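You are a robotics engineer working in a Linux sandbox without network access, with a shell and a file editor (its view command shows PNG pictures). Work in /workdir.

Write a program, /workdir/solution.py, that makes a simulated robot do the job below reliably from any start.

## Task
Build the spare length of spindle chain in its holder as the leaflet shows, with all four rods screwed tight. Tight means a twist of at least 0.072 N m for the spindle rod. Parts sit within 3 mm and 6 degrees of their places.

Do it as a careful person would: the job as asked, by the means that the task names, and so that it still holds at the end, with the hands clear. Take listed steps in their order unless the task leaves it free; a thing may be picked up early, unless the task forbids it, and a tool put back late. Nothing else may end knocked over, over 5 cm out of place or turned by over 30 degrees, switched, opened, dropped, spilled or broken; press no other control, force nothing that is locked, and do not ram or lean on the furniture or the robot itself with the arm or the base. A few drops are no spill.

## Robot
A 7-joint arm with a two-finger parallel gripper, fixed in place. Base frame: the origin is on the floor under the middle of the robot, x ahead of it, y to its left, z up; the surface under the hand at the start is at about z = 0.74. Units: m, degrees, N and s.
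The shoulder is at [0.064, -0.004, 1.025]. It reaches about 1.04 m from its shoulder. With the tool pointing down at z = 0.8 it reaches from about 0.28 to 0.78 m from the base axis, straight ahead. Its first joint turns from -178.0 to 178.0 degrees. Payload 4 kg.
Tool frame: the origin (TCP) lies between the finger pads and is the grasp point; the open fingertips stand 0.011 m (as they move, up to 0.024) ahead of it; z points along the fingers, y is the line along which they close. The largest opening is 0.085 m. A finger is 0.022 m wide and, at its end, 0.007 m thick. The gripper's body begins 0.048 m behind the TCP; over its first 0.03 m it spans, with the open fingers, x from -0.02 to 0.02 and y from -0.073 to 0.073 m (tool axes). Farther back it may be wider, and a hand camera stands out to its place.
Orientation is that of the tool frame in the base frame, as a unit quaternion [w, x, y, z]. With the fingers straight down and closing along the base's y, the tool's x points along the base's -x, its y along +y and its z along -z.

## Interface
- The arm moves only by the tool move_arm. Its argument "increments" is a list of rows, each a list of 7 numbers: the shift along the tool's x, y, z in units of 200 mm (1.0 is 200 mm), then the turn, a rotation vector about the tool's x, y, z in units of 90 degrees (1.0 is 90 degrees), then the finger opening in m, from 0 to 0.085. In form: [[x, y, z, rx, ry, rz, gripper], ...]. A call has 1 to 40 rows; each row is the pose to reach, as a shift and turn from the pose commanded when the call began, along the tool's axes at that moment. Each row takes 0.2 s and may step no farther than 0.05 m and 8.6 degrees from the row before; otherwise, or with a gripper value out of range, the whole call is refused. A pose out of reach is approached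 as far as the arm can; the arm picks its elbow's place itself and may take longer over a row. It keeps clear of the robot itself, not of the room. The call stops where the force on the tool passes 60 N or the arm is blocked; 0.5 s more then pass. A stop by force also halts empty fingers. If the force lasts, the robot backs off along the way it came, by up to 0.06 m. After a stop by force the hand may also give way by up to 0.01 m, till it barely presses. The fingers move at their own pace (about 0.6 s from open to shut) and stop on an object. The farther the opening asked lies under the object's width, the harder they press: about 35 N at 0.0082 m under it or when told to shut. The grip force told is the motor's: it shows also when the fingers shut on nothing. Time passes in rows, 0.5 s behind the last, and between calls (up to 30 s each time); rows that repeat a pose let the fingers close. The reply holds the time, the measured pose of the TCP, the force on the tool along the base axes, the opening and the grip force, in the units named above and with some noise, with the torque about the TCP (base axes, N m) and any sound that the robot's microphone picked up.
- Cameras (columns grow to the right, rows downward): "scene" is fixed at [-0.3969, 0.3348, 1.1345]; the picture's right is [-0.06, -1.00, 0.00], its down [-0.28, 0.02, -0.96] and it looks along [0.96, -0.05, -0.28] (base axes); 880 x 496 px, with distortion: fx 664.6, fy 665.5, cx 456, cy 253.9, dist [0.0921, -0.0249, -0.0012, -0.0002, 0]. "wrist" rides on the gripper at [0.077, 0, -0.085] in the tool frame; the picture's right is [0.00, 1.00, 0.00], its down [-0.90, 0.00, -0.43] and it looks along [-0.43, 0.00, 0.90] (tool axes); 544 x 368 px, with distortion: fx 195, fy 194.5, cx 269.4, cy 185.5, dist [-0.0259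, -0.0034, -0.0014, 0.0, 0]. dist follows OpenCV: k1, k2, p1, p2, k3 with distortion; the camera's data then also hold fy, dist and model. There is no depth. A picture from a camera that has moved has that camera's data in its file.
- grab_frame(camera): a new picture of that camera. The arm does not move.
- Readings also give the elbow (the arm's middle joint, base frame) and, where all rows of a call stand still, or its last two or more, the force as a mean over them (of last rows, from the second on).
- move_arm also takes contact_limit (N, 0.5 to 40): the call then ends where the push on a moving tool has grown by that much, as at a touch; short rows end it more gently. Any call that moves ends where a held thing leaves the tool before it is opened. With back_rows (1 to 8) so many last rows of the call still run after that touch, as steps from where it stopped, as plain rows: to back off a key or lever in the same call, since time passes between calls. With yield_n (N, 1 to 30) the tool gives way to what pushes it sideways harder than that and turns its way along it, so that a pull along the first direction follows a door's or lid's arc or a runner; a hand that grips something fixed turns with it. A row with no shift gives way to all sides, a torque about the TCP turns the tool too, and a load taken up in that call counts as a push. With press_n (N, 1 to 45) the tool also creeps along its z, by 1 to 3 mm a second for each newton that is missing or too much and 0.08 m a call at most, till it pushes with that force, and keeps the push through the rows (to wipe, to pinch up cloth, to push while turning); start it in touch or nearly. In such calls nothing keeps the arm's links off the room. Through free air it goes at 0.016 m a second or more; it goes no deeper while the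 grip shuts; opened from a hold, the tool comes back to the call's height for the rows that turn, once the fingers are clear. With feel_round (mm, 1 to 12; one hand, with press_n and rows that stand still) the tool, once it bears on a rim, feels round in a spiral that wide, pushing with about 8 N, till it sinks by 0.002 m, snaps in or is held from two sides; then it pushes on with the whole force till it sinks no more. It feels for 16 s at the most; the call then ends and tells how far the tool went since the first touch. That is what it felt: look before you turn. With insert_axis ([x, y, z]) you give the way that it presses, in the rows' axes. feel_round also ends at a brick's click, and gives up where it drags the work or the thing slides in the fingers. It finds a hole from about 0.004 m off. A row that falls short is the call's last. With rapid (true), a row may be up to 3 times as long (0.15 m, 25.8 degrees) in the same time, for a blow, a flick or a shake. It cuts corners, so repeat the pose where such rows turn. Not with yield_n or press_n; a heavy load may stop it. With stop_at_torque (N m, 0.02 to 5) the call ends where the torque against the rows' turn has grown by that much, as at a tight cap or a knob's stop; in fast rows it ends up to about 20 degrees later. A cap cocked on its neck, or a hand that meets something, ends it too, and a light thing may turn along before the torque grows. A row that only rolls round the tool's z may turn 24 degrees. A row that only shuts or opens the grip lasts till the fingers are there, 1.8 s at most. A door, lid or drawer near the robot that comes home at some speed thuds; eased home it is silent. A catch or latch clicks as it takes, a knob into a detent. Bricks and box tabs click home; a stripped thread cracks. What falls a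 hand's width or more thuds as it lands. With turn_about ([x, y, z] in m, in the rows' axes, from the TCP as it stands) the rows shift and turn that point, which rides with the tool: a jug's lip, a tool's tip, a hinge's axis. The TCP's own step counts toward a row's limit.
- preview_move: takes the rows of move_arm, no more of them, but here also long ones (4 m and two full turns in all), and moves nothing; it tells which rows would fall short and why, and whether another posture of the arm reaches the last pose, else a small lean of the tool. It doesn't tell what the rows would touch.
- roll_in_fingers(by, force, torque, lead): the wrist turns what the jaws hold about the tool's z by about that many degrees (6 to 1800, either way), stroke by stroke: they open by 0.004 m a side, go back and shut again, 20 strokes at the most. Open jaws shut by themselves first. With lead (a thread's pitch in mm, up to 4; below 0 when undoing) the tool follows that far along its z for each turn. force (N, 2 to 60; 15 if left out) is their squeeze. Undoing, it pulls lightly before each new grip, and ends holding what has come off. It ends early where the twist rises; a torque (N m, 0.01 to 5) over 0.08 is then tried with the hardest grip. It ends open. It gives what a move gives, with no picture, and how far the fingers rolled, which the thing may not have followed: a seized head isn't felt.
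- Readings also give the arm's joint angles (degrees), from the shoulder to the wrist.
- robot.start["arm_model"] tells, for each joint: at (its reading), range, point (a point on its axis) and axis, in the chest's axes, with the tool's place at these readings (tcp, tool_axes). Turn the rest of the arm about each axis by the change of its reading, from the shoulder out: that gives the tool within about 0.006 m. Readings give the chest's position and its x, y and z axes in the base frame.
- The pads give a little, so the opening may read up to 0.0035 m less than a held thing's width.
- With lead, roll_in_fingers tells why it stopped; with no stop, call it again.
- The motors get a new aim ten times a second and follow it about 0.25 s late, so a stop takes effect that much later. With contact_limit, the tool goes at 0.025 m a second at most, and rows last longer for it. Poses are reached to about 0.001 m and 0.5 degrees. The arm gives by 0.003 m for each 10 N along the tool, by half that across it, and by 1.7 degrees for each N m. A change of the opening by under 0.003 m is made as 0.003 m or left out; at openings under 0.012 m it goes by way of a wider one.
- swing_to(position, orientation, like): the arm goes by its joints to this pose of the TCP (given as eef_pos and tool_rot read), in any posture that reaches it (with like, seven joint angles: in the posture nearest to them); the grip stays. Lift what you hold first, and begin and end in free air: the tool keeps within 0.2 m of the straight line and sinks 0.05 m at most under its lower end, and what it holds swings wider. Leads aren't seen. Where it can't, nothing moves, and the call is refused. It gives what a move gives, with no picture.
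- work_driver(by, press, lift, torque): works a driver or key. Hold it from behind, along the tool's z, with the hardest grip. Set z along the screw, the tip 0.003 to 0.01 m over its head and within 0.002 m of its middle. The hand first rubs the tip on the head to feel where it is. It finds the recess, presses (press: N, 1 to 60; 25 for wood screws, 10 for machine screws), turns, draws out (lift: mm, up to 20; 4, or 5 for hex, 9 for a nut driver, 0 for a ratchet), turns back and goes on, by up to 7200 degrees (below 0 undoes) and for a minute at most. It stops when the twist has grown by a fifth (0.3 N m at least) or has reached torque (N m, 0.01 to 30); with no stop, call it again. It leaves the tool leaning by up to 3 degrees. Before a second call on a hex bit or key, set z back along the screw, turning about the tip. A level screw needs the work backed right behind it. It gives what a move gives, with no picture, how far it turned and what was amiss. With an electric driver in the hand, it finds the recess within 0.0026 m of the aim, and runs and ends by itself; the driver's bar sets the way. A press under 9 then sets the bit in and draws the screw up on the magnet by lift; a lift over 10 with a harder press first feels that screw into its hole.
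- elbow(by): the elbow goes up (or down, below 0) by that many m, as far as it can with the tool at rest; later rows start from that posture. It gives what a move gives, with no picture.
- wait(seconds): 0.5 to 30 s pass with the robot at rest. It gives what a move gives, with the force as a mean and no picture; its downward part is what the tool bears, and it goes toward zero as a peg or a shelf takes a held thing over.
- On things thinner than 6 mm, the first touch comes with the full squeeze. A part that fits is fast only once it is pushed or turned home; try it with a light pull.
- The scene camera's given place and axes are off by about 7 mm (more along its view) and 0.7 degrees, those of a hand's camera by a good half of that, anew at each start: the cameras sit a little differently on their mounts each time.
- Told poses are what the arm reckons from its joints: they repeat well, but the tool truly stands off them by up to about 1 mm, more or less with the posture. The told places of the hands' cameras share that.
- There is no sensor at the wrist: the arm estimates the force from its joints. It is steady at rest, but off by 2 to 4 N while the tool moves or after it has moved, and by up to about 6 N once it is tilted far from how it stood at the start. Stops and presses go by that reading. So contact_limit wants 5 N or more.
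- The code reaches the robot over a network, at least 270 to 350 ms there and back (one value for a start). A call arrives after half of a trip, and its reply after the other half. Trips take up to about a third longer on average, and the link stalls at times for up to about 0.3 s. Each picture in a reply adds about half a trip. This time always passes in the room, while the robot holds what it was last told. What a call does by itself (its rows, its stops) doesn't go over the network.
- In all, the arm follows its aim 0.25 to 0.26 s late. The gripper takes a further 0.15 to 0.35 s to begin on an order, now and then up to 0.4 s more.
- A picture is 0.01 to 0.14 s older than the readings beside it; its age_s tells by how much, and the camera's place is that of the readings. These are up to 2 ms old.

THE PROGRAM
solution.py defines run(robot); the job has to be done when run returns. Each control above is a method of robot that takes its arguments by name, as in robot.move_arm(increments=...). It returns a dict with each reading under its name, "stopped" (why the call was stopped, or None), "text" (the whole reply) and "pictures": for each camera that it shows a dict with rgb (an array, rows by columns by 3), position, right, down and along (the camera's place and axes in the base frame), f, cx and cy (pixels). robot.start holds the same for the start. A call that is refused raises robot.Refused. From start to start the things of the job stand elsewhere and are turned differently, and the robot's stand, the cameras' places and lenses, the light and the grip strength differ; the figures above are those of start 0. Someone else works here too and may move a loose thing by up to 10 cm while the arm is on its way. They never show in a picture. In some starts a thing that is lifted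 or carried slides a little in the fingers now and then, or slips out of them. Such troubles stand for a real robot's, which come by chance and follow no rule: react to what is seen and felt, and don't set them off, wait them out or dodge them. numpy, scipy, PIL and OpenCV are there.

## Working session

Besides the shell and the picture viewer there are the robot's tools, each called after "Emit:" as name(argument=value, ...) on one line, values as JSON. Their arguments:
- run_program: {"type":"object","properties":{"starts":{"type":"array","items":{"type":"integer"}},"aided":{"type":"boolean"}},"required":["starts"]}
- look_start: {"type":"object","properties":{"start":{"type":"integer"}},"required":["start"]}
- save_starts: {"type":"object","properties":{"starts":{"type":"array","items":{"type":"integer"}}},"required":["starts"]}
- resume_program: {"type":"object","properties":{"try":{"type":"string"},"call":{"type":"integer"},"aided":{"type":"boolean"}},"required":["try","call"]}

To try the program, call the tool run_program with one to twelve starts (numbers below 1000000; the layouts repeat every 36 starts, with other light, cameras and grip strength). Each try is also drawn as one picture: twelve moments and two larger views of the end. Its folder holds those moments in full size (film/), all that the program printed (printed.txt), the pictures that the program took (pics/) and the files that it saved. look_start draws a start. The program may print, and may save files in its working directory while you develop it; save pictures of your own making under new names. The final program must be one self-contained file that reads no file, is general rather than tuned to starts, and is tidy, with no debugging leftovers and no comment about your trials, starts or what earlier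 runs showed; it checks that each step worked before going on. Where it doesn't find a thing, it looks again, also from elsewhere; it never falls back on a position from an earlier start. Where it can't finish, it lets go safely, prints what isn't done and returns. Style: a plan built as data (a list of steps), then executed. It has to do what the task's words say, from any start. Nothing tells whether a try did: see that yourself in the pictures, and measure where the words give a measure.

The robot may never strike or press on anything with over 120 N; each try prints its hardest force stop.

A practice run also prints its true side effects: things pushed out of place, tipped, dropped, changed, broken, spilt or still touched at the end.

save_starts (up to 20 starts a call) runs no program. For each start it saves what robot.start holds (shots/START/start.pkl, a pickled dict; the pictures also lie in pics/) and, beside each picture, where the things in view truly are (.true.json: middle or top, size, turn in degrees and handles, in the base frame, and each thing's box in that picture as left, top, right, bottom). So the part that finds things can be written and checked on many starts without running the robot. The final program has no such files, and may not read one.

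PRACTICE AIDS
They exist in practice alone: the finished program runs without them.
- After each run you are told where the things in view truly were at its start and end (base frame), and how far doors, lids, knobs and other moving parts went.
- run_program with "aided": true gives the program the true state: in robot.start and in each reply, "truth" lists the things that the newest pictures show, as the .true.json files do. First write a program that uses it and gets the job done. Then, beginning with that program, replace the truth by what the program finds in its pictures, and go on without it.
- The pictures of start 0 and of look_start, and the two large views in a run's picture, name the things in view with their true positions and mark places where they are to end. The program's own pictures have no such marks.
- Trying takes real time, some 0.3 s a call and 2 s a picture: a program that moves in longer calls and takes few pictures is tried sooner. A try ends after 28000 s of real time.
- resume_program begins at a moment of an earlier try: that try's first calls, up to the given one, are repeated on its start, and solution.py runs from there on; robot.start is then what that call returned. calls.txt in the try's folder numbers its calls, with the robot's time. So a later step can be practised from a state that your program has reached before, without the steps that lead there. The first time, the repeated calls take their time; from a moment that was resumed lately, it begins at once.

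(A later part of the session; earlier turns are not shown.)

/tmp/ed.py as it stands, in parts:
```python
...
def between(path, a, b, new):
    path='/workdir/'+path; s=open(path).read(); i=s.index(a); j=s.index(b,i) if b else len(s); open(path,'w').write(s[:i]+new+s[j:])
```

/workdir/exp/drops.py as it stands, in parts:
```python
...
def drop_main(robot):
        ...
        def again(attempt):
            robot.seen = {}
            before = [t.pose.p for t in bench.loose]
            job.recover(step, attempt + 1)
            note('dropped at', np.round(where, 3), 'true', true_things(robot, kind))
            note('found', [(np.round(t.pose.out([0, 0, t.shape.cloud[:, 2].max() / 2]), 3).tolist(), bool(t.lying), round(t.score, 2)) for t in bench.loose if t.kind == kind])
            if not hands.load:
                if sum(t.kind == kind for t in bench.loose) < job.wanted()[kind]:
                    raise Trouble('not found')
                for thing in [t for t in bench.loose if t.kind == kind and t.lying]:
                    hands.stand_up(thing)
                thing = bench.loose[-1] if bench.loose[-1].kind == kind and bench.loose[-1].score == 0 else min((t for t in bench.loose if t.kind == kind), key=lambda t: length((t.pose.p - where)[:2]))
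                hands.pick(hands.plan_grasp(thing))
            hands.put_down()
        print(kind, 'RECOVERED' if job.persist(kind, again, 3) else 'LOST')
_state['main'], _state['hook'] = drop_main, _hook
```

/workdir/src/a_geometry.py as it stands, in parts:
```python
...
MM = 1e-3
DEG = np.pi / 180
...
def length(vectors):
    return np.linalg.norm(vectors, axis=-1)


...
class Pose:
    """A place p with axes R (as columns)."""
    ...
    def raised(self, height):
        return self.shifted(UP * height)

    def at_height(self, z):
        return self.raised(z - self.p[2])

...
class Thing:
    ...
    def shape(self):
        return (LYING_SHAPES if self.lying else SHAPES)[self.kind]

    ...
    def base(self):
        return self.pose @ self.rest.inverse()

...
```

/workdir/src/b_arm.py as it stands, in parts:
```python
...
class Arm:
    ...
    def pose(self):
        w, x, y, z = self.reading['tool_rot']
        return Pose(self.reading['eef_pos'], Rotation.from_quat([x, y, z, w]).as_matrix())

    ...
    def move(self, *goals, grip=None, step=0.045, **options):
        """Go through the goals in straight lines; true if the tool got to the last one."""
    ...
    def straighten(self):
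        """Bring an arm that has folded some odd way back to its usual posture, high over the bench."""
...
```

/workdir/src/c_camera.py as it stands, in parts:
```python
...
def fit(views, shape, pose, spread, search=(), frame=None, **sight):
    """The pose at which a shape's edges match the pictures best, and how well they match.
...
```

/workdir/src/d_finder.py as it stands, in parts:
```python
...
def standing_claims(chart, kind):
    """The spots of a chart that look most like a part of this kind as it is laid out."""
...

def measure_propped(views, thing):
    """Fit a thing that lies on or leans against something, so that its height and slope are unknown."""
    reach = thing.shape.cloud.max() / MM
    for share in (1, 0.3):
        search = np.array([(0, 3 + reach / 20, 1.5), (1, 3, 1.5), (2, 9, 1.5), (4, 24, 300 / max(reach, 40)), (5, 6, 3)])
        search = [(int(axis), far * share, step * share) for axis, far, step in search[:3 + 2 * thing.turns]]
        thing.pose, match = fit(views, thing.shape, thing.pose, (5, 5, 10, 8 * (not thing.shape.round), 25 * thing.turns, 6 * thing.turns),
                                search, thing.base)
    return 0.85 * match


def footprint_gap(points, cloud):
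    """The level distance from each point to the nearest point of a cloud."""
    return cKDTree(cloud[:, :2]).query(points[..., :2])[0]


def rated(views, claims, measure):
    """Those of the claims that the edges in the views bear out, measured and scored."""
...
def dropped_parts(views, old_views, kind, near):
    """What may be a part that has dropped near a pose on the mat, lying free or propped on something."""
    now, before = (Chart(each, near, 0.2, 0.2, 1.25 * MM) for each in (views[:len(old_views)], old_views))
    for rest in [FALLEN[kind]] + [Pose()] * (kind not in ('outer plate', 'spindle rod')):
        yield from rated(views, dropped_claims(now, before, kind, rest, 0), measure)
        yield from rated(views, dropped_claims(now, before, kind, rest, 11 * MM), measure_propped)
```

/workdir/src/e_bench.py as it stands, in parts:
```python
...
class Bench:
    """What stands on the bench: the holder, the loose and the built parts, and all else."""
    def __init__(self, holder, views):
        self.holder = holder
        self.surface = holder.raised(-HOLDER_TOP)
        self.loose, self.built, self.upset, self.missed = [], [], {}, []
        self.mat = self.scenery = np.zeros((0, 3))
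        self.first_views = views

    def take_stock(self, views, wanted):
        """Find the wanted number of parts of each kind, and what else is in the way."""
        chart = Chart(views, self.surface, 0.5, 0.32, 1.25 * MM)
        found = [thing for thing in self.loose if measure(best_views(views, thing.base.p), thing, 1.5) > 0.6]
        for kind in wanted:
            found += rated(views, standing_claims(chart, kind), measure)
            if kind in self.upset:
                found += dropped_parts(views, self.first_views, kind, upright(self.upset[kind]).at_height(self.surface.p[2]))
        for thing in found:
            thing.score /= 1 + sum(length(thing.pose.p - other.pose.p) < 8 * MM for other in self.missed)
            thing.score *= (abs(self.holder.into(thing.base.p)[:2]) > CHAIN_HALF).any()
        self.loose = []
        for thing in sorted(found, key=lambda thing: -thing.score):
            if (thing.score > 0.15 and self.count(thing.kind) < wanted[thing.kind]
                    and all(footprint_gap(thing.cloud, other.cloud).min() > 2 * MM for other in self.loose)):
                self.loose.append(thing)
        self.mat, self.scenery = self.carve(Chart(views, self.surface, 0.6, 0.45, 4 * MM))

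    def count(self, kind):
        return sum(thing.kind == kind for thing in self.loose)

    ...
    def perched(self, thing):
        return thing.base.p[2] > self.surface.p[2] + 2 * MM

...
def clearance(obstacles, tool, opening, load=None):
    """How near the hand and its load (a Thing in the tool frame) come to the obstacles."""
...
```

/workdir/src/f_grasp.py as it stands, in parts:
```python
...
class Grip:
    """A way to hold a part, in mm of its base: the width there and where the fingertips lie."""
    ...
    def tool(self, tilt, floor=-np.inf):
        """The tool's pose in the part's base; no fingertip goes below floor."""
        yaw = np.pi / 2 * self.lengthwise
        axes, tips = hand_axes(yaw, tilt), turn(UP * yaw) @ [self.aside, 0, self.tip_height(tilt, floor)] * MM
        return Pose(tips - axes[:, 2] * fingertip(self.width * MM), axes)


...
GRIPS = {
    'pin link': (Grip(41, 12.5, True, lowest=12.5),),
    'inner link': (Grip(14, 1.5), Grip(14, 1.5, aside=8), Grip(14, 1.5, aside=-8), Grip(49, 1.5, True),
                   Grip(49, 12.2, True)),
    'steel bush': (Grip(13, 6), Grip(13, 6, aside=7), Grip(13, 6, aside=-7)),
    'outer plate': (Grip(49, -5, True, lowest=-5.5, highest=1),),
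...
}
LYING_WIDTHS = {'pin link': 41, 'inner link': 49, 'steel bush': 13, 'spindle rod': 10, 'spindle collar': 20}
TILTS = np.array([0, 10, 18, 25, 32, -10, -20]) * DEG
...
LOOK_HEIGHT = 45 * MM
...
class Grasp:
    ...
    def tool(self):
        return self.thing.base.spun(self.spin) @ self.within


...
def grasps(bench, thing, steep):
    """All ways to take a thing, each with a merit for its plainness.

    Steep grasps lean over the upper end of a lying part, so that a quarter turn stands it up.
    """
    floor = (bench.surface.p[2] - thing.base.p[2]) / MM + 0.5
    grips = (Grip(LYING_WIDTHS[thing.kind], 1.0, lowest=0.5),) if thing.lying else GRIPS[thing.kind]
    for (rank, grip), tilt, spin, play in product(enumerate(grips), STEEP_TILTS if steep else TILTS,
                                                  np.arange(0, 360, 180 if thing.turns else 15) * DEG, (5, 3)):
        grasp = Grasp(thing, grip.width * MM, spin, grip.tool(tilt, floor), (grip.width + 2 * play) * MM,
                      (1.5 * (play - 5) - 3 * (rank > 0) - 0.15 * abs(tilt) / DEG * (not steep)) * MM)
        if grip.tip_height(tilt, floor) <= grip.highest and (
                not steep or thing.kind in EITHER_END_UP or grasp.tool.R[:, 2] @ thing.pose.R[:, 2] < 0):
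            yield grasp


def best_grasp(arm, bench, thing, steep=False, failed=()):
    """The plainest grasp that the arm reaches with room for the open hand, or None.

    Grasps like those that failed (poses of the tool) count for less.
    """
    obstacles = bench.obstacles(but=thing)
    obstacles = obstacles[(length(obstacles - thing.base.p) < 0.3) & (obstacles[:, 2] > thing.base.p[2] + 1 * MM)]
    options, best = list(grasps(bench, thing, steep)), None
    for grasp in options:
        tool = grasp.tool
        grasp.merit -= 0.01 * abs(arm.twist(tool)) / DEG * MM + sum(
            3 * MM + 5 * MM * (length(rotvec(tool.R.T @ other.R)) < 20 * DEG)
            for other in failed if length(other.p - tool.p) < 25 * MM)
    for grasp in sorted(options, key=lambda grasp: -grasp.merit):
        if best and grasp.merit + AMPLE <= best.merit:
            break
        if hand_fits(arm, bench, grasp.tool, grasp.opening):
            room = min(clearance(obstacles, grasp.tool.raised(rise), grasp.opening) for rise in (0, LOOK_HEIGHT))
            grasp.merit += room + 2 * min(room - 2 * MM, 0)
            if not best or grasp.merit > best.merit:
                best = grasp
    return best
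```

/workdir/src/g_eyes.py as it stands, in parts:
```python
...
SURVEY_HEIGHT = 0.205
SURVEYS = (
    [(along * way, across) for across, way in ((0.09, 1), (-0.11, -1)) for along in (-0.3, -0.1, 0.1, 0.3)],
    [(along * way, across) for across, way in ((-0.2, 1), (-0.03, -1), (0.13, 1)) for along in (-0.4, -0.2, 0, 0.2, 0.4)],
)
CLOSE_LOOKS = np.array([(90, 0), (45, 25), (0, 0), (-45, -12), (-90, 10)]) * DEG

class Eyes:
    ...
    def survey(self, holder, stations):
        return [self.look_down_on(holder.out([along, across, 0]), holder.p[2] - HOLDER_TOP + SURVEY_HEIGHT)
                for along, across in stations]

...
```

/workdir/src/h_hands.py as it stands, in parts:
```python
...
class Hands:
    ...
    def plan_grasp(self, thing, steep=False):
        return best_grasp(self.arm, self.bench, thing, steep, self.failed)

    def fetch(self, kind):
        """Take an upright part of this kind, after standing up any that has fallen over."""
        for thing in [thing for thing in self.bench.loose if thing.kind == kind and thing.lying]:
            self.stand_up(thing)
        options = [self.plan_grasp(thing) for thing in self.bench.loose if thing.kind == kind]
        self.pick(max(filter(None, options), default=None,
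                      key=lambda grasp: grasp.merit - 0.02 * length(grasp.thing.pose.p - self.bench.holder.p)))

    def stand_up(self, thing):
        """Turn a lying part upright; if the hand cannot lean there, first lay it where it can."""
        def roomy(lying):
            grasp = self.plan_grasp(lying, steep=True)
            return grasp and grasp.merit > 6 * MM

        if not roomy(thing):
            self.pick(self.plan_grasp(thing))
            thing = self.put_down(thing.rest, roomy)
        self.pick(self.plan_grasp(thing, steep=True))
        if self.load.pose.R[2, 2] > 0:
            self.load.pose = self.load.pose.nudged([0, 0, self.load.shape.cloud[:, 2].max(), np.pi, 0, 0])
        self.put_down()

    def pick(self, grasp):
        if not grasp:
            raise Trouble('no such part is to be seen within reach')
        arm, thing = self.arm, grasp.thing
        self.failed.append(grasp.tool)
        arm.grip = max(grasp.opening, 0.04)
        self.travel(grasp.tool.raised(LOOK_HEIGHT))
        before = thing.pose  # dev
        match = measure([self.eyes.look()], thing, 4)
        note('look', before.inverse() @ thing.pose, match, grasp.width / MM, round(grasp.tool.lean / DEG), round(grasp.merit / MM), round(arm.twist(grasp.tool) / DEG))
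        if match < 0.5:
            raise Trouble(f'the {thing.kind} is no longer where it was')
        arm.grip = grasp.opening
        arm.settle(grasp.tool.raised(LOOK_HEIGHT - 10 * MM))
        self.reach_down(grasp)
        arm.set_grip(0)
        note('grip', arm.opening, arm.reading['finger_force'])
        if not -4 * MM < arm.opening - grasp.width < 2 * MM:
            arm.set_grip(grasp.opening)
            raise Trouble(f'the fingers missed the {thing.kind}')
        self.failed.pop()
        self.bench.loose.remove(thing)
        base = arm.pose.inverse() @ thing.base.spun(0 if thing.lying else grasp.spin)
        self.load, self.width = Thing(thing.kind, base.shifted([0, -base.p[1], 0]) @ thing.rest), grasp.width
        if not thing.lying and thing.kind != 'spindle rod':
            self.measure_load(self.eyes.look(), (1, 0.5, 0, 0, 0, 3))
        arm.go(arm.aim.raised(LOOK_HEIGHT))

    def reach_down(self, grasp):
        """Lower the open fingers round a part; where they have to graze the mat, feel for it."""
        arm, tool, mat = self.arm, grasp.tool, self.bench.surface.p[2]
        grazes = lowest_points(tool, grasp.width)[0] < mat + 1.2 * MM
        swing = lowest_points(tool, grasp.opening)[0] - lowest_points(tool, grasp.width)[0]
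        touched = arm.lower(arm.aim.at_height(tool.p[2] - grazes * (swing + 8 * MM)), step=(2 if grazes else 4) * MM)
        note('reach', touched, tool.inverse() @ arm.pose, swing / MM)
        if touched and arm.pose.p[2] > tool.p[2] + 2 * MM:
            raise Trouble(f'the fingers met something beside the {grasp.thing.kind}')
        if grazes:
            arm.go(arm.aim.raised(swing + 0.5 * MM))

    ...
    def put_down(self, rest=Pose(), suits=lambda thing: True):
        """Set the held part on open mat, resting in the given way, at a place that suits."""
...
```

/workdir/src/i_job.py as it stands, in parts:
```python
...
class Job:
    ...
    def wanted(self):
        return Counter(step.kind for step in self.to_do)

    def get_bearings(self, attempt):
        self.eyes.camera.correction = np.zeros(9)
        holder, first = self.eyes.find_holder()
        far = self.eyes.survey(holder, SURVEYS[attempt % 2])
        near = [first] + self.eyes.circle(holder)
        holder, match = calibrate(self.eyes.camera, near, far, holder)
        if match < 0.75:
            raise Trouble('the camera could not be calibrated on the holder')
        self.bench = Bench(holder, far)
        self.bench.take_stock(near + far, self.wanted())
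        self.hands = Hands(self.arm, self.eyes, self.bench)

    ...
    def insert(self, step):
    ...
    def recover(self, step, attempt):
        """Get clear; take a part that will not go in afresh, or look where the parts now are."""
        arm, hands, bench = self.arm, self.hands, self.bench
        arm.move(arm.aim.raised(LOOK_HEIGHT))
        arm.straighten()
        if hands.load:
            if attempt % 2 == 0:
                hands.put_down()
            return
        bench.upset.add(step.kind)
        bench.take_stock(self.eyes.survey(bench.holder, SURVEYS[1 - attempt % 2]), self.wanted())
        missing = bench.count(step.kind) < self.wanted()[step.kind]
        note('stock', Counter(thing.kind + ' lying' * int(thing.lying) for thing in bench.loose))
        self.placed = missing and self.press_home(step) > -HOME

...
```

```bash
cd /workdir; python3 - <<'E'
import sys; sys.path.insert(0,'/tmp'); from ed import *
between('src/d_finder.py','def measure_propped','def footprint_gap','''def measure_propped(views, thing):
    """Fit a thing whose height and slope are unknown; for that freedom its match counts less."""
    along, slope_step = (9, 2) if thing.kind == 'spindle rod' else (3, 6)
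    search = ((0, along, 1.5), (1, 3, 1.5), (2, 9, 1.5), (4, 24, slope_step), (5, 6, 3))[:3 + 2 * thing.turns]
    spread = (5, 5, 10, 8 * (not thing.shape.round), 25 * thing.turns, 6 * thing.turns)
    thing.pose, match = fit(views, thing.shape, thing.pose, spread, search, thing.base)
    return 0.85 * match


''')
between('src/e_bench.py','        for kind in wanted:\n','        for thing in found:','''        for kind in wanted:
            found += rated(views, standing_claims(chart, kind), measure)
        for kind, place in self.mishaps:
            found += dropped_parts(views, self.first_views, kind, place) if wanted[kind] else []
''')
sub('src/e_bench.py','self.loose, self.built, self.upset, self.missed = [], [], {}, []','self.loose, self.built, self.missed, self.mishaps = [], [], [], []')
sub('src/e_bench.py','''    def count(self, kind):''','''    def note_mishap(self, kind, point):
        """Remember to look for a dropped part of this kind round a point."""
        if all(kind != other or length((place.p - point)[:2]) > 0.1 for other, place in self.mishaps):
            self.mishaps.append((kind, Pose(point).at_height(self.surface.p[2])))

    def count(self, kind):''')
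sub('src/e_bench.py','return thing.base.p[2] > self.surface.p[2] + 2 * MM','return thing.base.p[2] > self.surface.p[2] + 2 * MM or thing.base.lean > 3 * DEG')
between('src/f_grasp.py','LYING_WIDTHS =','TILTS =','''LYING_GRIPS = {     # widths, and where along the part they lie
    'pin link': ((41, 0),), 'inner link': ((49, 0),), 'steel bush': ((13, 0),), 'spindle collar': ((20, 0),),
    'spindle rod': ((10, 0), (10, -20), (10, -40), (14, -68), (6, 40)),
}
''')
between('src/f_grasp.py','    grips = (Grip(LYING','    for (rank','''    grips = GRIPS[thing.kind] if not thing.lying else [
        Grip(width, 4.5 - min(width, 8) / 2, aside=along, lowest=0.5)
        for width, along in LYING_GRIPS[thing.kind][:1 if steep else None]]
''')
between('src/f_grasp.py','            room = min(clearance','    return best','''            low, high = (clearance(obstacles, grasp.tool.raised(rise), grasp.opening) for rise in (0, LOOK_HEIGHT))
            grasp.merit += min(low, high) + 2 * min(min(low, high) - 2 * MM, 0)
            if low > -3 * MM and high > 0 and (not best or grasp.merit > best.merit):
                best = grasp
''')
between('src/h_hands.py','    def fetch','    def stand_up','''    def fetch(self, kind):
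        """Take an upright part of this kind; where only fallen ones are left, stand one up first."""
        things = [thing for thing in self.bench.loose if thing.kind == kind]
        options = [grasp for grasp in map(self.plan_grasp, things) if grasp]
        grasp = max(options, default=None, key=lambda grasp: (
            not grasp.thing.lying, grasp.merit - 0.02 * length(grasp.thing.pose.p - self.bench.holder.p)))
        self.pick(self.plan_grasp(self.stand_up(grasp.thing)) if grasp and grasp.thing.lying else grasp)

''')
sub('src/h_hands.py','        if not roomy(thing):','        if self.bench.perched(thing) or not roomy(thing):')
sub('src/h_hands.py','''0, 0])
        self.put_down()''','''0, 0])
        return self.put_down()''')
sub('src/h_hands.py','''        if match < 0.5:
''','''        if match < (0.5 if thing.score > 0.4 else 0.4):
            self.bench.missed.append(thing)
''')
sub('src/h_hands.py','tool.p[2] + 2 * MM:','tool.p[2] + 3 * MM:')
between('src/i_job.py','        arm.move(arm.aim.raised(LOOK_HEIGHT))\n        arm.straighten()','        missing =','''        if not hands.load:
            bench.note_mishap(step.kind, arm.pose.p)
        arm.move(arm.aim.raised(LOOK_HEIGHT))
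        arm.straighten()
        if hands.load:
            if attempt % 2 == 0:
                hands.put_down()
            return
        bench.take_stock(self.eyes.survey(bench.holder, SURVEY + WIDER_SURVEY * (attempt % 2 == 0)), self.wanted())
''')
between('src/g_eyes.py','SURVEYS = (','CLOSE_LOOKS','''SURVEY = [(along * way, across) for across, way in ((0.09, 1), (-0.11, -1)) for along in (-0.3, -0.1, 0.1, 0.3)]
WIDER_SURVEY = [(along * way, across) for across, way in ((-0.2, 1), (-0.03, -1), (0.13, 1))
                for along in (-0.4, -0.2, 0, 0.2, 0.4)]
''')
sub('src/i_job.py','far = self.eyes.survey(holder, SURVEYS[attempt % 2])','far = self.eyes.survey(holder, SURVEY + WIDER_SURVEY * (attempt > 0))')
sub('src/i_job.py','Bench(holder, far)','Bench(holder, far[:len(SURVEY)])')
E
sed -n '/^class Grip/,/^@dataclass$/p' src/f_grasp.py | head -30; sed -n '/^def grasps/,/^def best/p' src/f_grasp.py
```

```text
class Grip:
    """A way to hold a part, in mm of its base: the width there and where the fingertips lie."""
    width: float
    height: float
    lengthwise: bool = False
    aside: float = 0.0
    lowest: float = 1.5         # for the low corner of a leaning fingertip
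    highest: float = np.inf     # for the middle of a fingertip

    def tip_height(self, tilt, floor=-np.inf):
        return max(self.height, max(self.lowest, floor) + 11 * np.sin(abs(tilt)))

    def tool(self, tilt, floor=-np.inf):
        """The tool's pose in the part's base; no fingertip goes below floor."""
        yaw = np.pi / 2 * self.lengthwise
        axes, tips = hand_axes(yaw, tilt), turn(UP * yaw) @ [self.aside, 0, self.tip_height(tilt, floor)] * MM
        return Pose(tips - axes[:, 2] * fingertip(self.width * MM), axes)


SPIGOT, SHAFT = Grip(6, 102, True), Grip(10, 93, True)
GRIPS = {
    'pin link': (Grip(41, 12.5, True, lowest=12.5),),
    'inner link': (Grip(14, 1.5), Grip(14, 1.5, aside=8), Grip(14, 1.5, aside=-8), Grip(49, 1.5, True),
                   Grip(49, 12.2, True)),
    'steel bush': (Grip(13, 6), Grip(13, 6, aside=7), Grip(13, 6, aside=-7)),
    'outer plate': (Grip(49, -5, True, lowest=-5.5, highest=1),),
    'spindle rod': (SPIGOT,),
    'spindle collar': (Grip(20, 8), Grip(20, 14), Grip(20, 8, aside=5), Grip(20, 8, aside=-5)),
}
PRESSES = {
def grasps(bench, thing, steep):
    """All ways to take a thing, each with a merit for its plainness.

    Steep grasps lean over the upper end of a lying part, so that a quarter turn stands it up.
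    """
    floor = (bench.surface.p[2] - thing.base.p[2]) / MM + 0.5
    grips = GRIPS[thing.kind] if not thing.lying else [
        Grip(width, 4.5 - min(width, 8) / 2, aside=along, lowest=0.5)
        for width, along in LYING_GRIPS[thing.kind][:1 if steep else None]]
    for (rank, grip), tilt, spin, play in product(enumerate(grips), STEEP_TILTS if steep else TILTS,
                                                  np.arange(0, 360, 180 if thing.turns else 15) * DEG, (5, 3)):
        grasp = Grasp(thing, grip.width * MM, spin, grip.tool(tilt, floor), (grip.width + 2 * play) * MM,
                      (1.5 * (play - 5) - 3 * (rank > 0) - 0.15 * abs(tilt) / DEG * (not steep)) * MM)
        if grip.tip_height(tilt, floor) <= grip.highest and (
                not steep or thing.kind in EITHER_END_UP or grasp.tool.R[:, 2] @ thing.pose.R[:, 2] < 0):
            yield grasp


def best_grasp(arm, bench, thing, steep=False, failed=()):
```

```bash
cd /workdir; ls; ls src exp dev; wc -l src/*; cat build.sh
```

```text
backup
build.sh
dev
exp
pics
runs
shots
solution.py
src
start0
tools_layout.py
dev:
base.py
cal0.py
cal1.py
cal2.py
f7.pkl
f8.pkl
hand.py
load.py
pics
runs
shots
show.py
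stats.py
t_bench.py
t_cal.py
t_conf.py
t_drop.py
t_edge.py
t_find.py
t_find2.py
t_ghost.py
t_grasp.py
t_grasp2.py
t_hold.py
t_j.py
t_moved.py
t_plate.py
t_rep.py
t_rod.py
t_tip.py
t_tmp.py
t_wall.py
t_way.py
v0.py
view.py

exp:
capture.py
collect.py
drops.py
log.py

src:
a_geometry.py
b_arm.py
c_camera.py
d_finder.py
e_bench.py
f_grasp.py
g_eyes.py
h_hands.py
i_job.py
  300 src/a_geometry.py
  150 src/b_arm.py
  258 src/c_camera.py
  229 src/d_finder.py
  137 src/e_bench.py
  107 src/f_grasp.py
   64 src/g_eyes.py
  118 src/h_hands.py
  277 src/i_job.py
 1640 total
#!/bin/bash
# build.sh [extra files...]  -> solution.py ; without extras the dev lines (note(...), '# dev') are stripped
cd /workdir
if [ $# -eq 0 ]; then cat src/[a-z]_*.py | grep -vE '^\s*note\(|# dev$' > solution.py; else cat src/[a-z]_*.py "$@" > solution.py; fi
python3 -c "import ast;ast.parse(open('solution.py').read())"
```

```bash
cd /workdir; cat src/a_geometry.py src/b_*.py
```

```text
"""Build the spare length of spindle chain in its holder.

The hand camera calibrates itself on the holder, finds the parts in a survey of the bench and
measures each of them again before it is gripped, in the fingers and in its place.  PLAN, near
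the end of the file, lists the leaflet's steps; Job carries them out and checks each one.
Lengths are in metres and angles in radians unless a comment says otherwise.
"""
from collections import Counter
from dataclasses import dataclass, replace
from functools import partial
from itertools import product

import cv2
import numpy as np
from scipy.ndimage import binary_erosion
from scipy.spatial import cKDTree
from scipy.spatial.transform import Rotation

MM = 1e-3
DEG = np.pi / 180
UP = np.array([0.0, 0.0, 1.0])
SURFACE_GUESS = 0.74


class Trouble(Exception):
    """An attempt went wrong; the step may be tried afresh."""


class Slip(Trouble):
    """The held part has left the fingers."""


# ---------------------------------------------------------------- poses

def turn(vector):
    return cv2.Rodrigues(np.array(vector, float))[0]


def rotvec(matrix):
    return Rotation.from_matrix(matrix).as_rotvec()


def wrap(angle, period=2 * np.pi):
    return (angle + period / 2) % period - period / 2


def length(vectors):
    return np.linalg.norm(vectors, axis=-1)


def level(vector):
    """The level direction of a vector."""
    return vector * [1, 1, 0] / (length(vector[:2]) + 1e-12)


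class Pose:
    """A place p with axes R (as columns)."""

    def __init__(self, p=(0, 0, 0), R=np.eye(3)):
        self.p, self.R = np.array(p, float), np.array(R, float)

    def __matmul__(self, other):
        return Pose(self.out(other.p), self.R @ other.R)

    def inverse(self):
        return Pose(-self.p @ self.R, self.R.T)

    def out(self, points):
        return np.asarray(points) @ self.R.T + self.p

    def into(self, points):
        return (np.asarray(points) - self.p) @ self.R

    def shifted(self, shift):
        return Pose(self.p + shift, self.R)

    def raised(self, height):
        return self.shifted(UP * height)

    def at_height(self, z):
        return self.raised(z - self.p[2])

    def spun(self, angle):
        return Pose(self.p, self.R @ turn(UP * angle))

    def nudged(self, change):
        """Shifted by change[:3] and turned by change[3:6], both in the pose's own axes."""
        return self @ Pose(change[:3], turn(change[3:6]))

    @property
    def yaw(self):
        return np.arctan2(self.R[1, 0], self.R[0, 0])

    @property
    def lean(self):
        return np.arccos(min(1.0, abs(self.R[2, 2])))


def upright(p, yaw=0.0):
    return Pose(p, turn(UP * yaw))


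def hand_axes(yaw, tilt=0.0):
    """Fingers down, the camera towards yaw; a tilt above 0 points the fingers that way too."""
    return turn(UP * yaw) @ np.diag([1.0, -1.0, -1.0]) @ turn([0, tilt, 0])


# ---------------------------------------------------------------- shapes

@dataclass
class Prism:
    """A rectangle (half sizes hx, hy) widened by a radius r and drawn up from z0 to z1, in mm.

    edges: 'all' where every edge shows in pictures, 'outline' where only the silhouette does,
    'top' for the upper rim alone and '' where none can be relied on.
    """
    r: float
    z0: float
    z1: float
    x: float = 0.0
    hx: float = 0.0
    hy: float = 0.0
    edges: str = 'outline'
    hole: bool = False
    taper: float = 0.0

    def contains(self, points):
        x, y, z = np.moveaxis(points / MM, -1, 0)
        off = np.hypot(np.maximum(abs(x - self.x) - self.hx, 0), np.maximum(abs(y) - self.hy, 0))
        radius = self.r - self.taper * (z - self.z0) / (self.z1 - self.z0)
        return (off <= radius) & (z > self.z0 - 0.3 * self.hole) & (z < self.z1 + 0.3 * self.hole)

    def rim(self, z, gap):
        """Points round the prism at height z, about gap apart (mm), and their outward normals."""
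        radius = self.r - self.taper * (z - self.z0) / (self.z1 - self.z0)
        half = np.array([self.hx, self.hy, 0.0])
        count = max(16, int(2 * np.pi * radius / gap)) if radius else 0
        angles = (np.arange(count) + 0.5) * 2 * np.pi / max(count, 1)
        normals = [np.stack([np.cos(angles), np.sin(angles), 0 * angles], 1)]
        cores = [np.sign(normals[0]) * half]
        for along in (0, 1):
            count = int(2 * half[along] / gap)
            run = ((np.arange(count) + 0.5) / max(count, 1) * 2 - 1) * half[along]
            for side in (-1, 1):
                normal = np.eye(3)[1 - along] * side
                normals.append(np.tile(normal, (count, 1)))
                cores.append(normal * half + run[:, None] * np.eye(3)[along])
        normals = np.vstack(normals)
        return (np.vstack(cores) + normals * radius + [self.x, 0, z]) * MM, normals


class Shape:
    """A thing made of prisms, its origin in the middle of its underside; a black one shows no inner edges."""

    def __init__(self, *prisms, gap=1.0, black=False):
        self.prisms, self.gap, self.black = prisms, gap, black
        self.round = not any(prism.x or prism.hx for prism in prisms)
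        self.cloud = np.vstack([prism.rim(z, 3.0)[0] for prism in prisms if not prism.hole
                                for z in np.linspace(prism.z0, prism.z1, 2 + int((prism.z1 - prism.z0) / 6))])

    def contains(self, points):
        inside = np.zeros(points.shape[:-1], bool)
        for prism in self.prisms:
            inside = inside & ~prism.contains(points) if prism.hole else inside | prism.contains(points)
        return inside

    def outlined(self):
        prisms = (replace(prism, edges='' if prism.hole else 'outline') for prism in self.prisms)
        return Shape(*prisms, gap=self.gap, black=self.black)

    def edges(self, eye):
        """Points and tangents of the edges that face an eye, given in the shape's own frame."""
        points, tangents = [], []
        for prism in (prism for prism in self.prisms if prism.edges):
            outward = -1 if prism.hole else 1
            for z, end in ((prism.z1, 1), (prism.z0, -1))[:1 if prism.edges == 'top' else 2]:
                rim, normals = prism.rim(z, self.gap)
                side_shows = outward * ((eye - rim) * normals).sum(1) > 0
                end_shows = end * (eye[2] - z * MM) > 0
                keep = side_shows != end_shows if prism.edges == 'outline' else side_shows | end_shows
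                points.append(rim[keep])
                tangents.append(np.cross(UP, normals[keep]))
            if prism.edges != 'top' and not (prism.hole or prism.hx):
                sight = (eye - [prism.x * MM, 0, 0]) * [1, 1, 0]
                share = min(1.0, prism.r * MM / length(sight))
                ahead = sight / length(sight)
                z = np.arange(prism.z0 + 1, prism.z1, 2 * self.gap)
                radius = prism.r - prism.taper * (z - prism.z0) / (prism.z1 - prism.z0)
                for side in (-1, 1):
                    normal = share * ahead + side * np.sqrt(1 - share ** 2) * np.cross(UP, ahead)
                    points.append((radius[:, None] * normal + z[:, None] * UP + [prism.x, 0, 0]) * MM)
                    tangents.append(np.tile(UP, (len(z), 1)))
        return np.vstack(points), np.vstack(tangents)


HALF_PITCH = 17.5
ENDS = (-HALF_PITCH, HALF_PITCH)
HOLDER_TOP, PIN_HEIGHT, REST_HEIGHT = 12 * MM, 31 * MM, 13 * MM
ROD_FOOT_IN_RACK, RACK_HEIGHT = 5 * MM, 31 * MM
HOLDER_HALF, CHAIN_HALF = np.array([(90, 30), (66, 12)]) * MM

HOLDER = Shape(Prism(0, -12, 0, hx=89.3, hy=29.6, edges='top'),
               Prism(0, 0, 8.5, hx=66, hy=12.5, edges=''),
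               Prism(0, 0.3, 5, hx=60.3, hy=7.5, edges='', hole=True),
               Prism(0, 5, 8.5, hx=67, hy=8.5, edges='', hole=True), gap=3.0)
HOLDER_BLOCK = Shape(Prism(0, -12, 0, hx=89.3, hy=29.6, edges='all'), gap=5.0)
SHAPES = {
    'holder': HOLDER,
    'pin link': Shape(Prism(7, 0, 3, hx=HALF_PITCH),
                      *(Prism(3, 3, 24, x, edges='') for x in ENDS),
                      *(Prism(3, 24, 31, x, taper=0.8, edges='top') for x in ENDS)),
    'inner link': Shape(Prism(7, 0, 3, hx=HALF_PITCH), Prism(7, 14, 17, hx=HALF_PITCH),
                        *(Prism(6.5, 3, 14, x, edges='') for x in ENDS),
                        *(Prism(3.4, 0, 17, x, hole=True, edges='top') for x in ENDS)),
    'steel bush': Shape(Prism(6.5, 0, 17, edges='top'), Prism(3.4, 0, 17, hole=True, edges='top'), gap=0.7),
    'outer plate': Shape(Prism(7, 0, 3, hx=HALF_PITCH), *(Prism(3.4, 0, 3, x, hole=True) for x in ENDS)),
    'spindle rod': Shape(Prism(7, 0, 24), Prism(5, 24, 98), Prism(3, 98, 127), Prism(3, 127, 133, taper=1.5),
                         black=True),
    'spindle collar': Shape(Prism(10, 0, 22, edges='all'), Prism(4, 0, 22, hole=True, edges='top')),
}
LYING_SHAPES = {kind: shape.outlined() for kind, shape in SHAPES.items()}


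def on_its_side(along, height, slope=0.0):
    """A fallen part's pose over the spot where it is gripped: so far along its axis, so high (mm)."""
    axes = turn([0, (90 + slope) * DEG, 0]) @ turn(UP * np.pi / 2)
    return Pose((UP * height - axes[:, 2] * along) * MM, axes)


FALLEN = {
    'pin link': on_its_side(15.5, 4.8, slope=9.7),
    'inner link': on_its_side(8.5, 7),
    'steel bush': on_its_side(8.5, 6.5),
    'outer plate': Pose(),
    'spindle rod': on_its_side(78, 5.5, slope=1.6),
    'spindle collar': on_its_side(11, 10),
}
EITHER_END_UP = ('inner link', 'steel bush', 'spindle collar')


@dataclass(eq=False)
class Thing:
    """A part at a pose; rest is that pose as seen from base, the level frame on which it rests."""
    kind: str
    pose: Pose
    rest: Pose = Pose()
    score: float = 0.0

    @property
    def shape(self):
        return (LYING_SHAPES if self.lying else SHAPES)[self.kind]

    @property
    def base(self):
        return self.pose @ self.rest.inverse()

    @property
    def lying(self):
        return self.rest.lean > 45 * DEG

    @property
    def turns(self):
        """Whether a turn about the vertical changes how it looks."""
        return self.lying or not self.shape.round

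    @property
    def cloud(self):
        return self.pose.out(self.shape.cloud)


# ---------------------------------------------------------------- the hand's outline

def fingertip(opening):
    """How far the fingertips stand ahead of the TCP; they swing forward as they close."""
    return np.sqrt(0.0575 ** 2 - (opening / 2 - 0.0055) ** 2) - 0.033


def hand_boxes(opening):
    """Boxes (lowest and highest corner, tool frame) that enclose the hand, fingers first."""
    w, t = opening / 2 / MM, fingertip(opening) / MM
    paired = [((-11, w, t - 6), (11, w + 9, t)),
              ((-11, w, t - 38), (11, w + 14, t - 6)),
              ((-19, w, t - 46), (19, w + 25, t - 38)),
              ((-19, w * 0.7, t - 62), (19, w + 39 - w / 8, t - 46)),
              ((-20, 0, -110), (20, 64 + w / 3, min(-48, t - 62)))]
    boxes = [box for (x0, y0, z0), (x1, y1, z1) in paired
             for box in (((x0, y0, z0), (x1, y1, z1)), ((x0, -y1, z0), (x1, -y0, z1)))]
    boxes += [((-40, -40, -340), (40, 40, -95)),
              ((-57, -20, -135), (-30, 20, -82)),
              ((40, -16, -135), (105, 16, -80)),
              ((30, -48, -180), (90, 48, -136))]
    return np.array(boxes, float) * MM


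def lowest_points(tool, opening):
    """The heights of the lowest corner of the fingers and of the rest of the hand."""
    heights = tool.p[2] + (hand_boxes(opening) * tool.R[2]).min(1).sum(1)
    return heights[:4].min(), heights[4:].min()


# ---------------------------------------------------------------- the arm

class Arm:
    """Moves the tool to poses of the base frame and keeps the newest reading."""

    def __init__(self, robot):
        self.robot, self.reading = robot, robot.start
        self.aim = self.pose
        self.grip = min(0.085, self.reading['opening'])
        model = robot.start['arm_model']
        points = np.array(model['point']) + robot.start['chest position']
        self.shoulder = np.array([*points[0, :2], points[1, 2]])
        self.upper_arm, self.forearm = length(points[3] - points[1]), length(points[5] - points[3])
        self.hand_length = length(points[5] - robot.start['chest position'] - model['tcp'])

    @property
    def pose(self):
        w, x, y, z = self.reading['tool_rot']
        return Pose(self.reading['eef_pos'], Rotation.from_quat([x, y, z, w]).as_matrix())

    @property
    def opening(self):
        return self.reading['opening']

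    @property
    def stopped(self):
        return bool(self.reading['stopped'])

    def bearing(self, point):
        return np.arctan2(point[1] - self.shoulder[1], point[0] - self.shoulder[0])

    def twist(self, pose):
        """The hand's yaw against the arm's bearing; the last joint ends near half a turn of it."""
        return wrap(np.arctan2(pose.R[0, 1], -pose.R[1, 1]) - self.bearing(pose.p))

    def posture(self, pose):
        """The joint angles in degrees that hold a pose with the elbow straight up."""
        wrist = pose.out([0, 0, -self.hand_length]) - self.shoulder
        upper, fore = self.upper_arm, self.forearm
        elbow = np.arccos(np.clip((wrist @ wrist - upper ** 2 - fore ** 2) / (2 * upper * fore), -1, 1))
        lift = np.arctan2(length(wrist[:2]), wrist[2]) - np.arctan2(fore * np.sin(elbow), upper + fore * np.cos(elbow))
        bearing = np.arctan2(wrist[1], wrist[0])
        hand = turn([0, -lift - elbow, 0]) @ turn(-UP * bearing) @ pose.R
        return np.array([bearing, lift, 0, elbow, -np.arctan2(hand[1, 2], hand[0, 2]),
                         np.arccos(np.clip(hand[2, 2], -1, 1)), np.arctan2(hand[2, 1], hand[2, 0])]) / DEG

    def passes(self, pose):
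        """Whether the elbow allows a pose and the wrist stays well bent, so that it cannot flip."""
        _, _, _, elbow, roll, bend, _ = self.posture(pose)
        return 21 < elbow < 141 and abs(roll) < 120 and 10 + abs(roll) / 4 < bend < 110

    def reaches(self, pose):
        return self.passes(pose) and max(abs(self.twist(pose)) / DEG, abs(self.posture(pose)[6])) < 155

    def pulled_in(self, pose):
        """The nearest pose towards or away from the base that the arm passes."""
        outward = level(pose.p - self.shoulder)
        moved = (pose.shifted(outward * shift) for shift in sorted(np.arange(-20, 20) / 100, key=abs))
        return next(filter(self.passes, moved), pose)

    def way(self, start, end, step=0.045, sweep=8.0 * DEG):
        """Poses along a straight line; the yaw goes round the way that the last joint allows."""
        joint = self.reading['joint angles'][6] * DEG
        wound = joint + wrap(self.twist(start) - joint) if start is self.aim else self.twist(start)
        swing = wrap(self.bearing(end.p) - self.bearing(start.p)) + self.twist(end) - wound
        if length(rotvec(start.R.T @ end.R)) < 1 * DEG and length(end.p - start.p) < 0.1:
            swing = 0.0
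        rest = rotvec(start.R.T @ turn(-UP * swing) @ end.R)
        count = int(np.ceil(max(length(end.p - start.p) / step, np.hypot(swing, length(rest)) * 1.05 / sweep, 1)))
        return [Pose(start.p + (end.p - start.p) * share, turn(UP * swing * share) @ start.R @ turn(rest * share))
                for share in np.arange(1, count + 1) / count]

    def rows(self, poses):
        moves = [self.aim.inverse() @ pose for pose in poses]
        return [[*map(float, move.p / 0.2), *map(float, rotvec(move.R) / (np.pi / 2)), float(self.grip)]
                for move in moves]

    def take(self, reading, aim=None):
        """Keep a reply; where the tool is not at the aim, the robot has dropped that aim too."""
        self.reading = reading
        if 'left the tool' in (reading['stopped'] or ''):
            self.aim = self.pose
            raise Slip('the part slipped out of the fingers')
        miss = aim and aim.inverse() @ self.pose
        if not miss or self.stopped or length(miss.p) > 3 * MM or length(rotvec(miss.R)) > 1.2 * DEG:
            self.aim = self.pose
        else:
            self.aim = aim.nudged(0.3 * np.r_[miss.p, rotvec(miss.R)])

    def move(self, *goals, grip=None, step=0.045, **options):
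        """Go through the goals in straight lines; true if the tool got to the last one."""
        self.grip = self.grip if grip is None else grip
        poses = [self.aim]
        for goal in goals:
            poses += self.way(poses[-1], goal, step)
        poses = poses[1:]
        while poses:
            count = 40 if self.turns_little(poses[:40]) else 18
            batch, poses = poses[:count], poses[count:]
            self.take(self.robot.move_arm(increments=self.rows(batch), **options), batch[-1])
            if self.stopped or length(self.pose.p - batch[-1].p) > 6 * MM:
                return False
        return length(rotvec(self.pose.R.T @ goals[-1].R)) < 2 * DEG

    def turns_little(self, poses):
        return all(length(rotvec(self.aim.R.T @ pose.R)) < 150 * DEG for pose in poses)

    def go(self, *goals, **options):
        if not (self.move(*goals, **options) or not self.stopped and self.nearly_at(goals[-1])
                and self.move(goals[-1], **options)):
            raise Trouble(self.reading['stopped'] or 'the arm did not get where it was sent')

    def nearly_at(self, pose):
        return length(self.pose.p - pose.p) < 15 * MM

    def settle(self, goal, within=0.3 * MM):
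        """Go to a pose and correct what the readings show of a sideways miss."""
        self.go(goal)
        for _ in range(3):
            miss = (goal.p - self.pose.p) * [1, 1, 0]
            if length(miss) < within:
                break
            self.go(self.aim.shifted(0.8 * miss))

    def lower(self, goal, limit=8.0, step=2 * MM):
        """Go slowly to a pose; true if something was touched on the way."""
        self.move(goal, step=step, contact_limit=limit)
        return self.stopped or length(self.pose.p - goal.p) > 2.5 * MM

    def set_grip(self, opening):
        self.move(self.aim, grip=min(max(opening, 0.0), 0.085))

    def rise_to(self, z):
        if self.aim.p[2] < z - 5 * MM:
            self.move(self.pulled_in(self.aim.at_height(z)))

    def straighten(self):
        """Bring an arm that has folded some odd way back to its usual posture, high over the bench."""
        joints = self.reading['joint angles']
        if abs(joints[2]) < 55 and abs(joints[4]) < 120 and joints[5] > 0:
            return
        side = upright(self.shoulder, self.bearing(self.aim.p))
        high = Pose(side.out([self.forearm, 0, self.upper_arm - self.hand_length]), hand_axes(side.yaw))
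        self.rise_to(high.p[2])
        self.move(high)
        orientation = np.roll(Rotation.from_matrix(high.R).as_quat(), 1)
        self.take(self.robot.swing_to(position=high.p.tolist(), orientation=orientation.tolist(),
                                      like=self.posture(high).tolist()))
```

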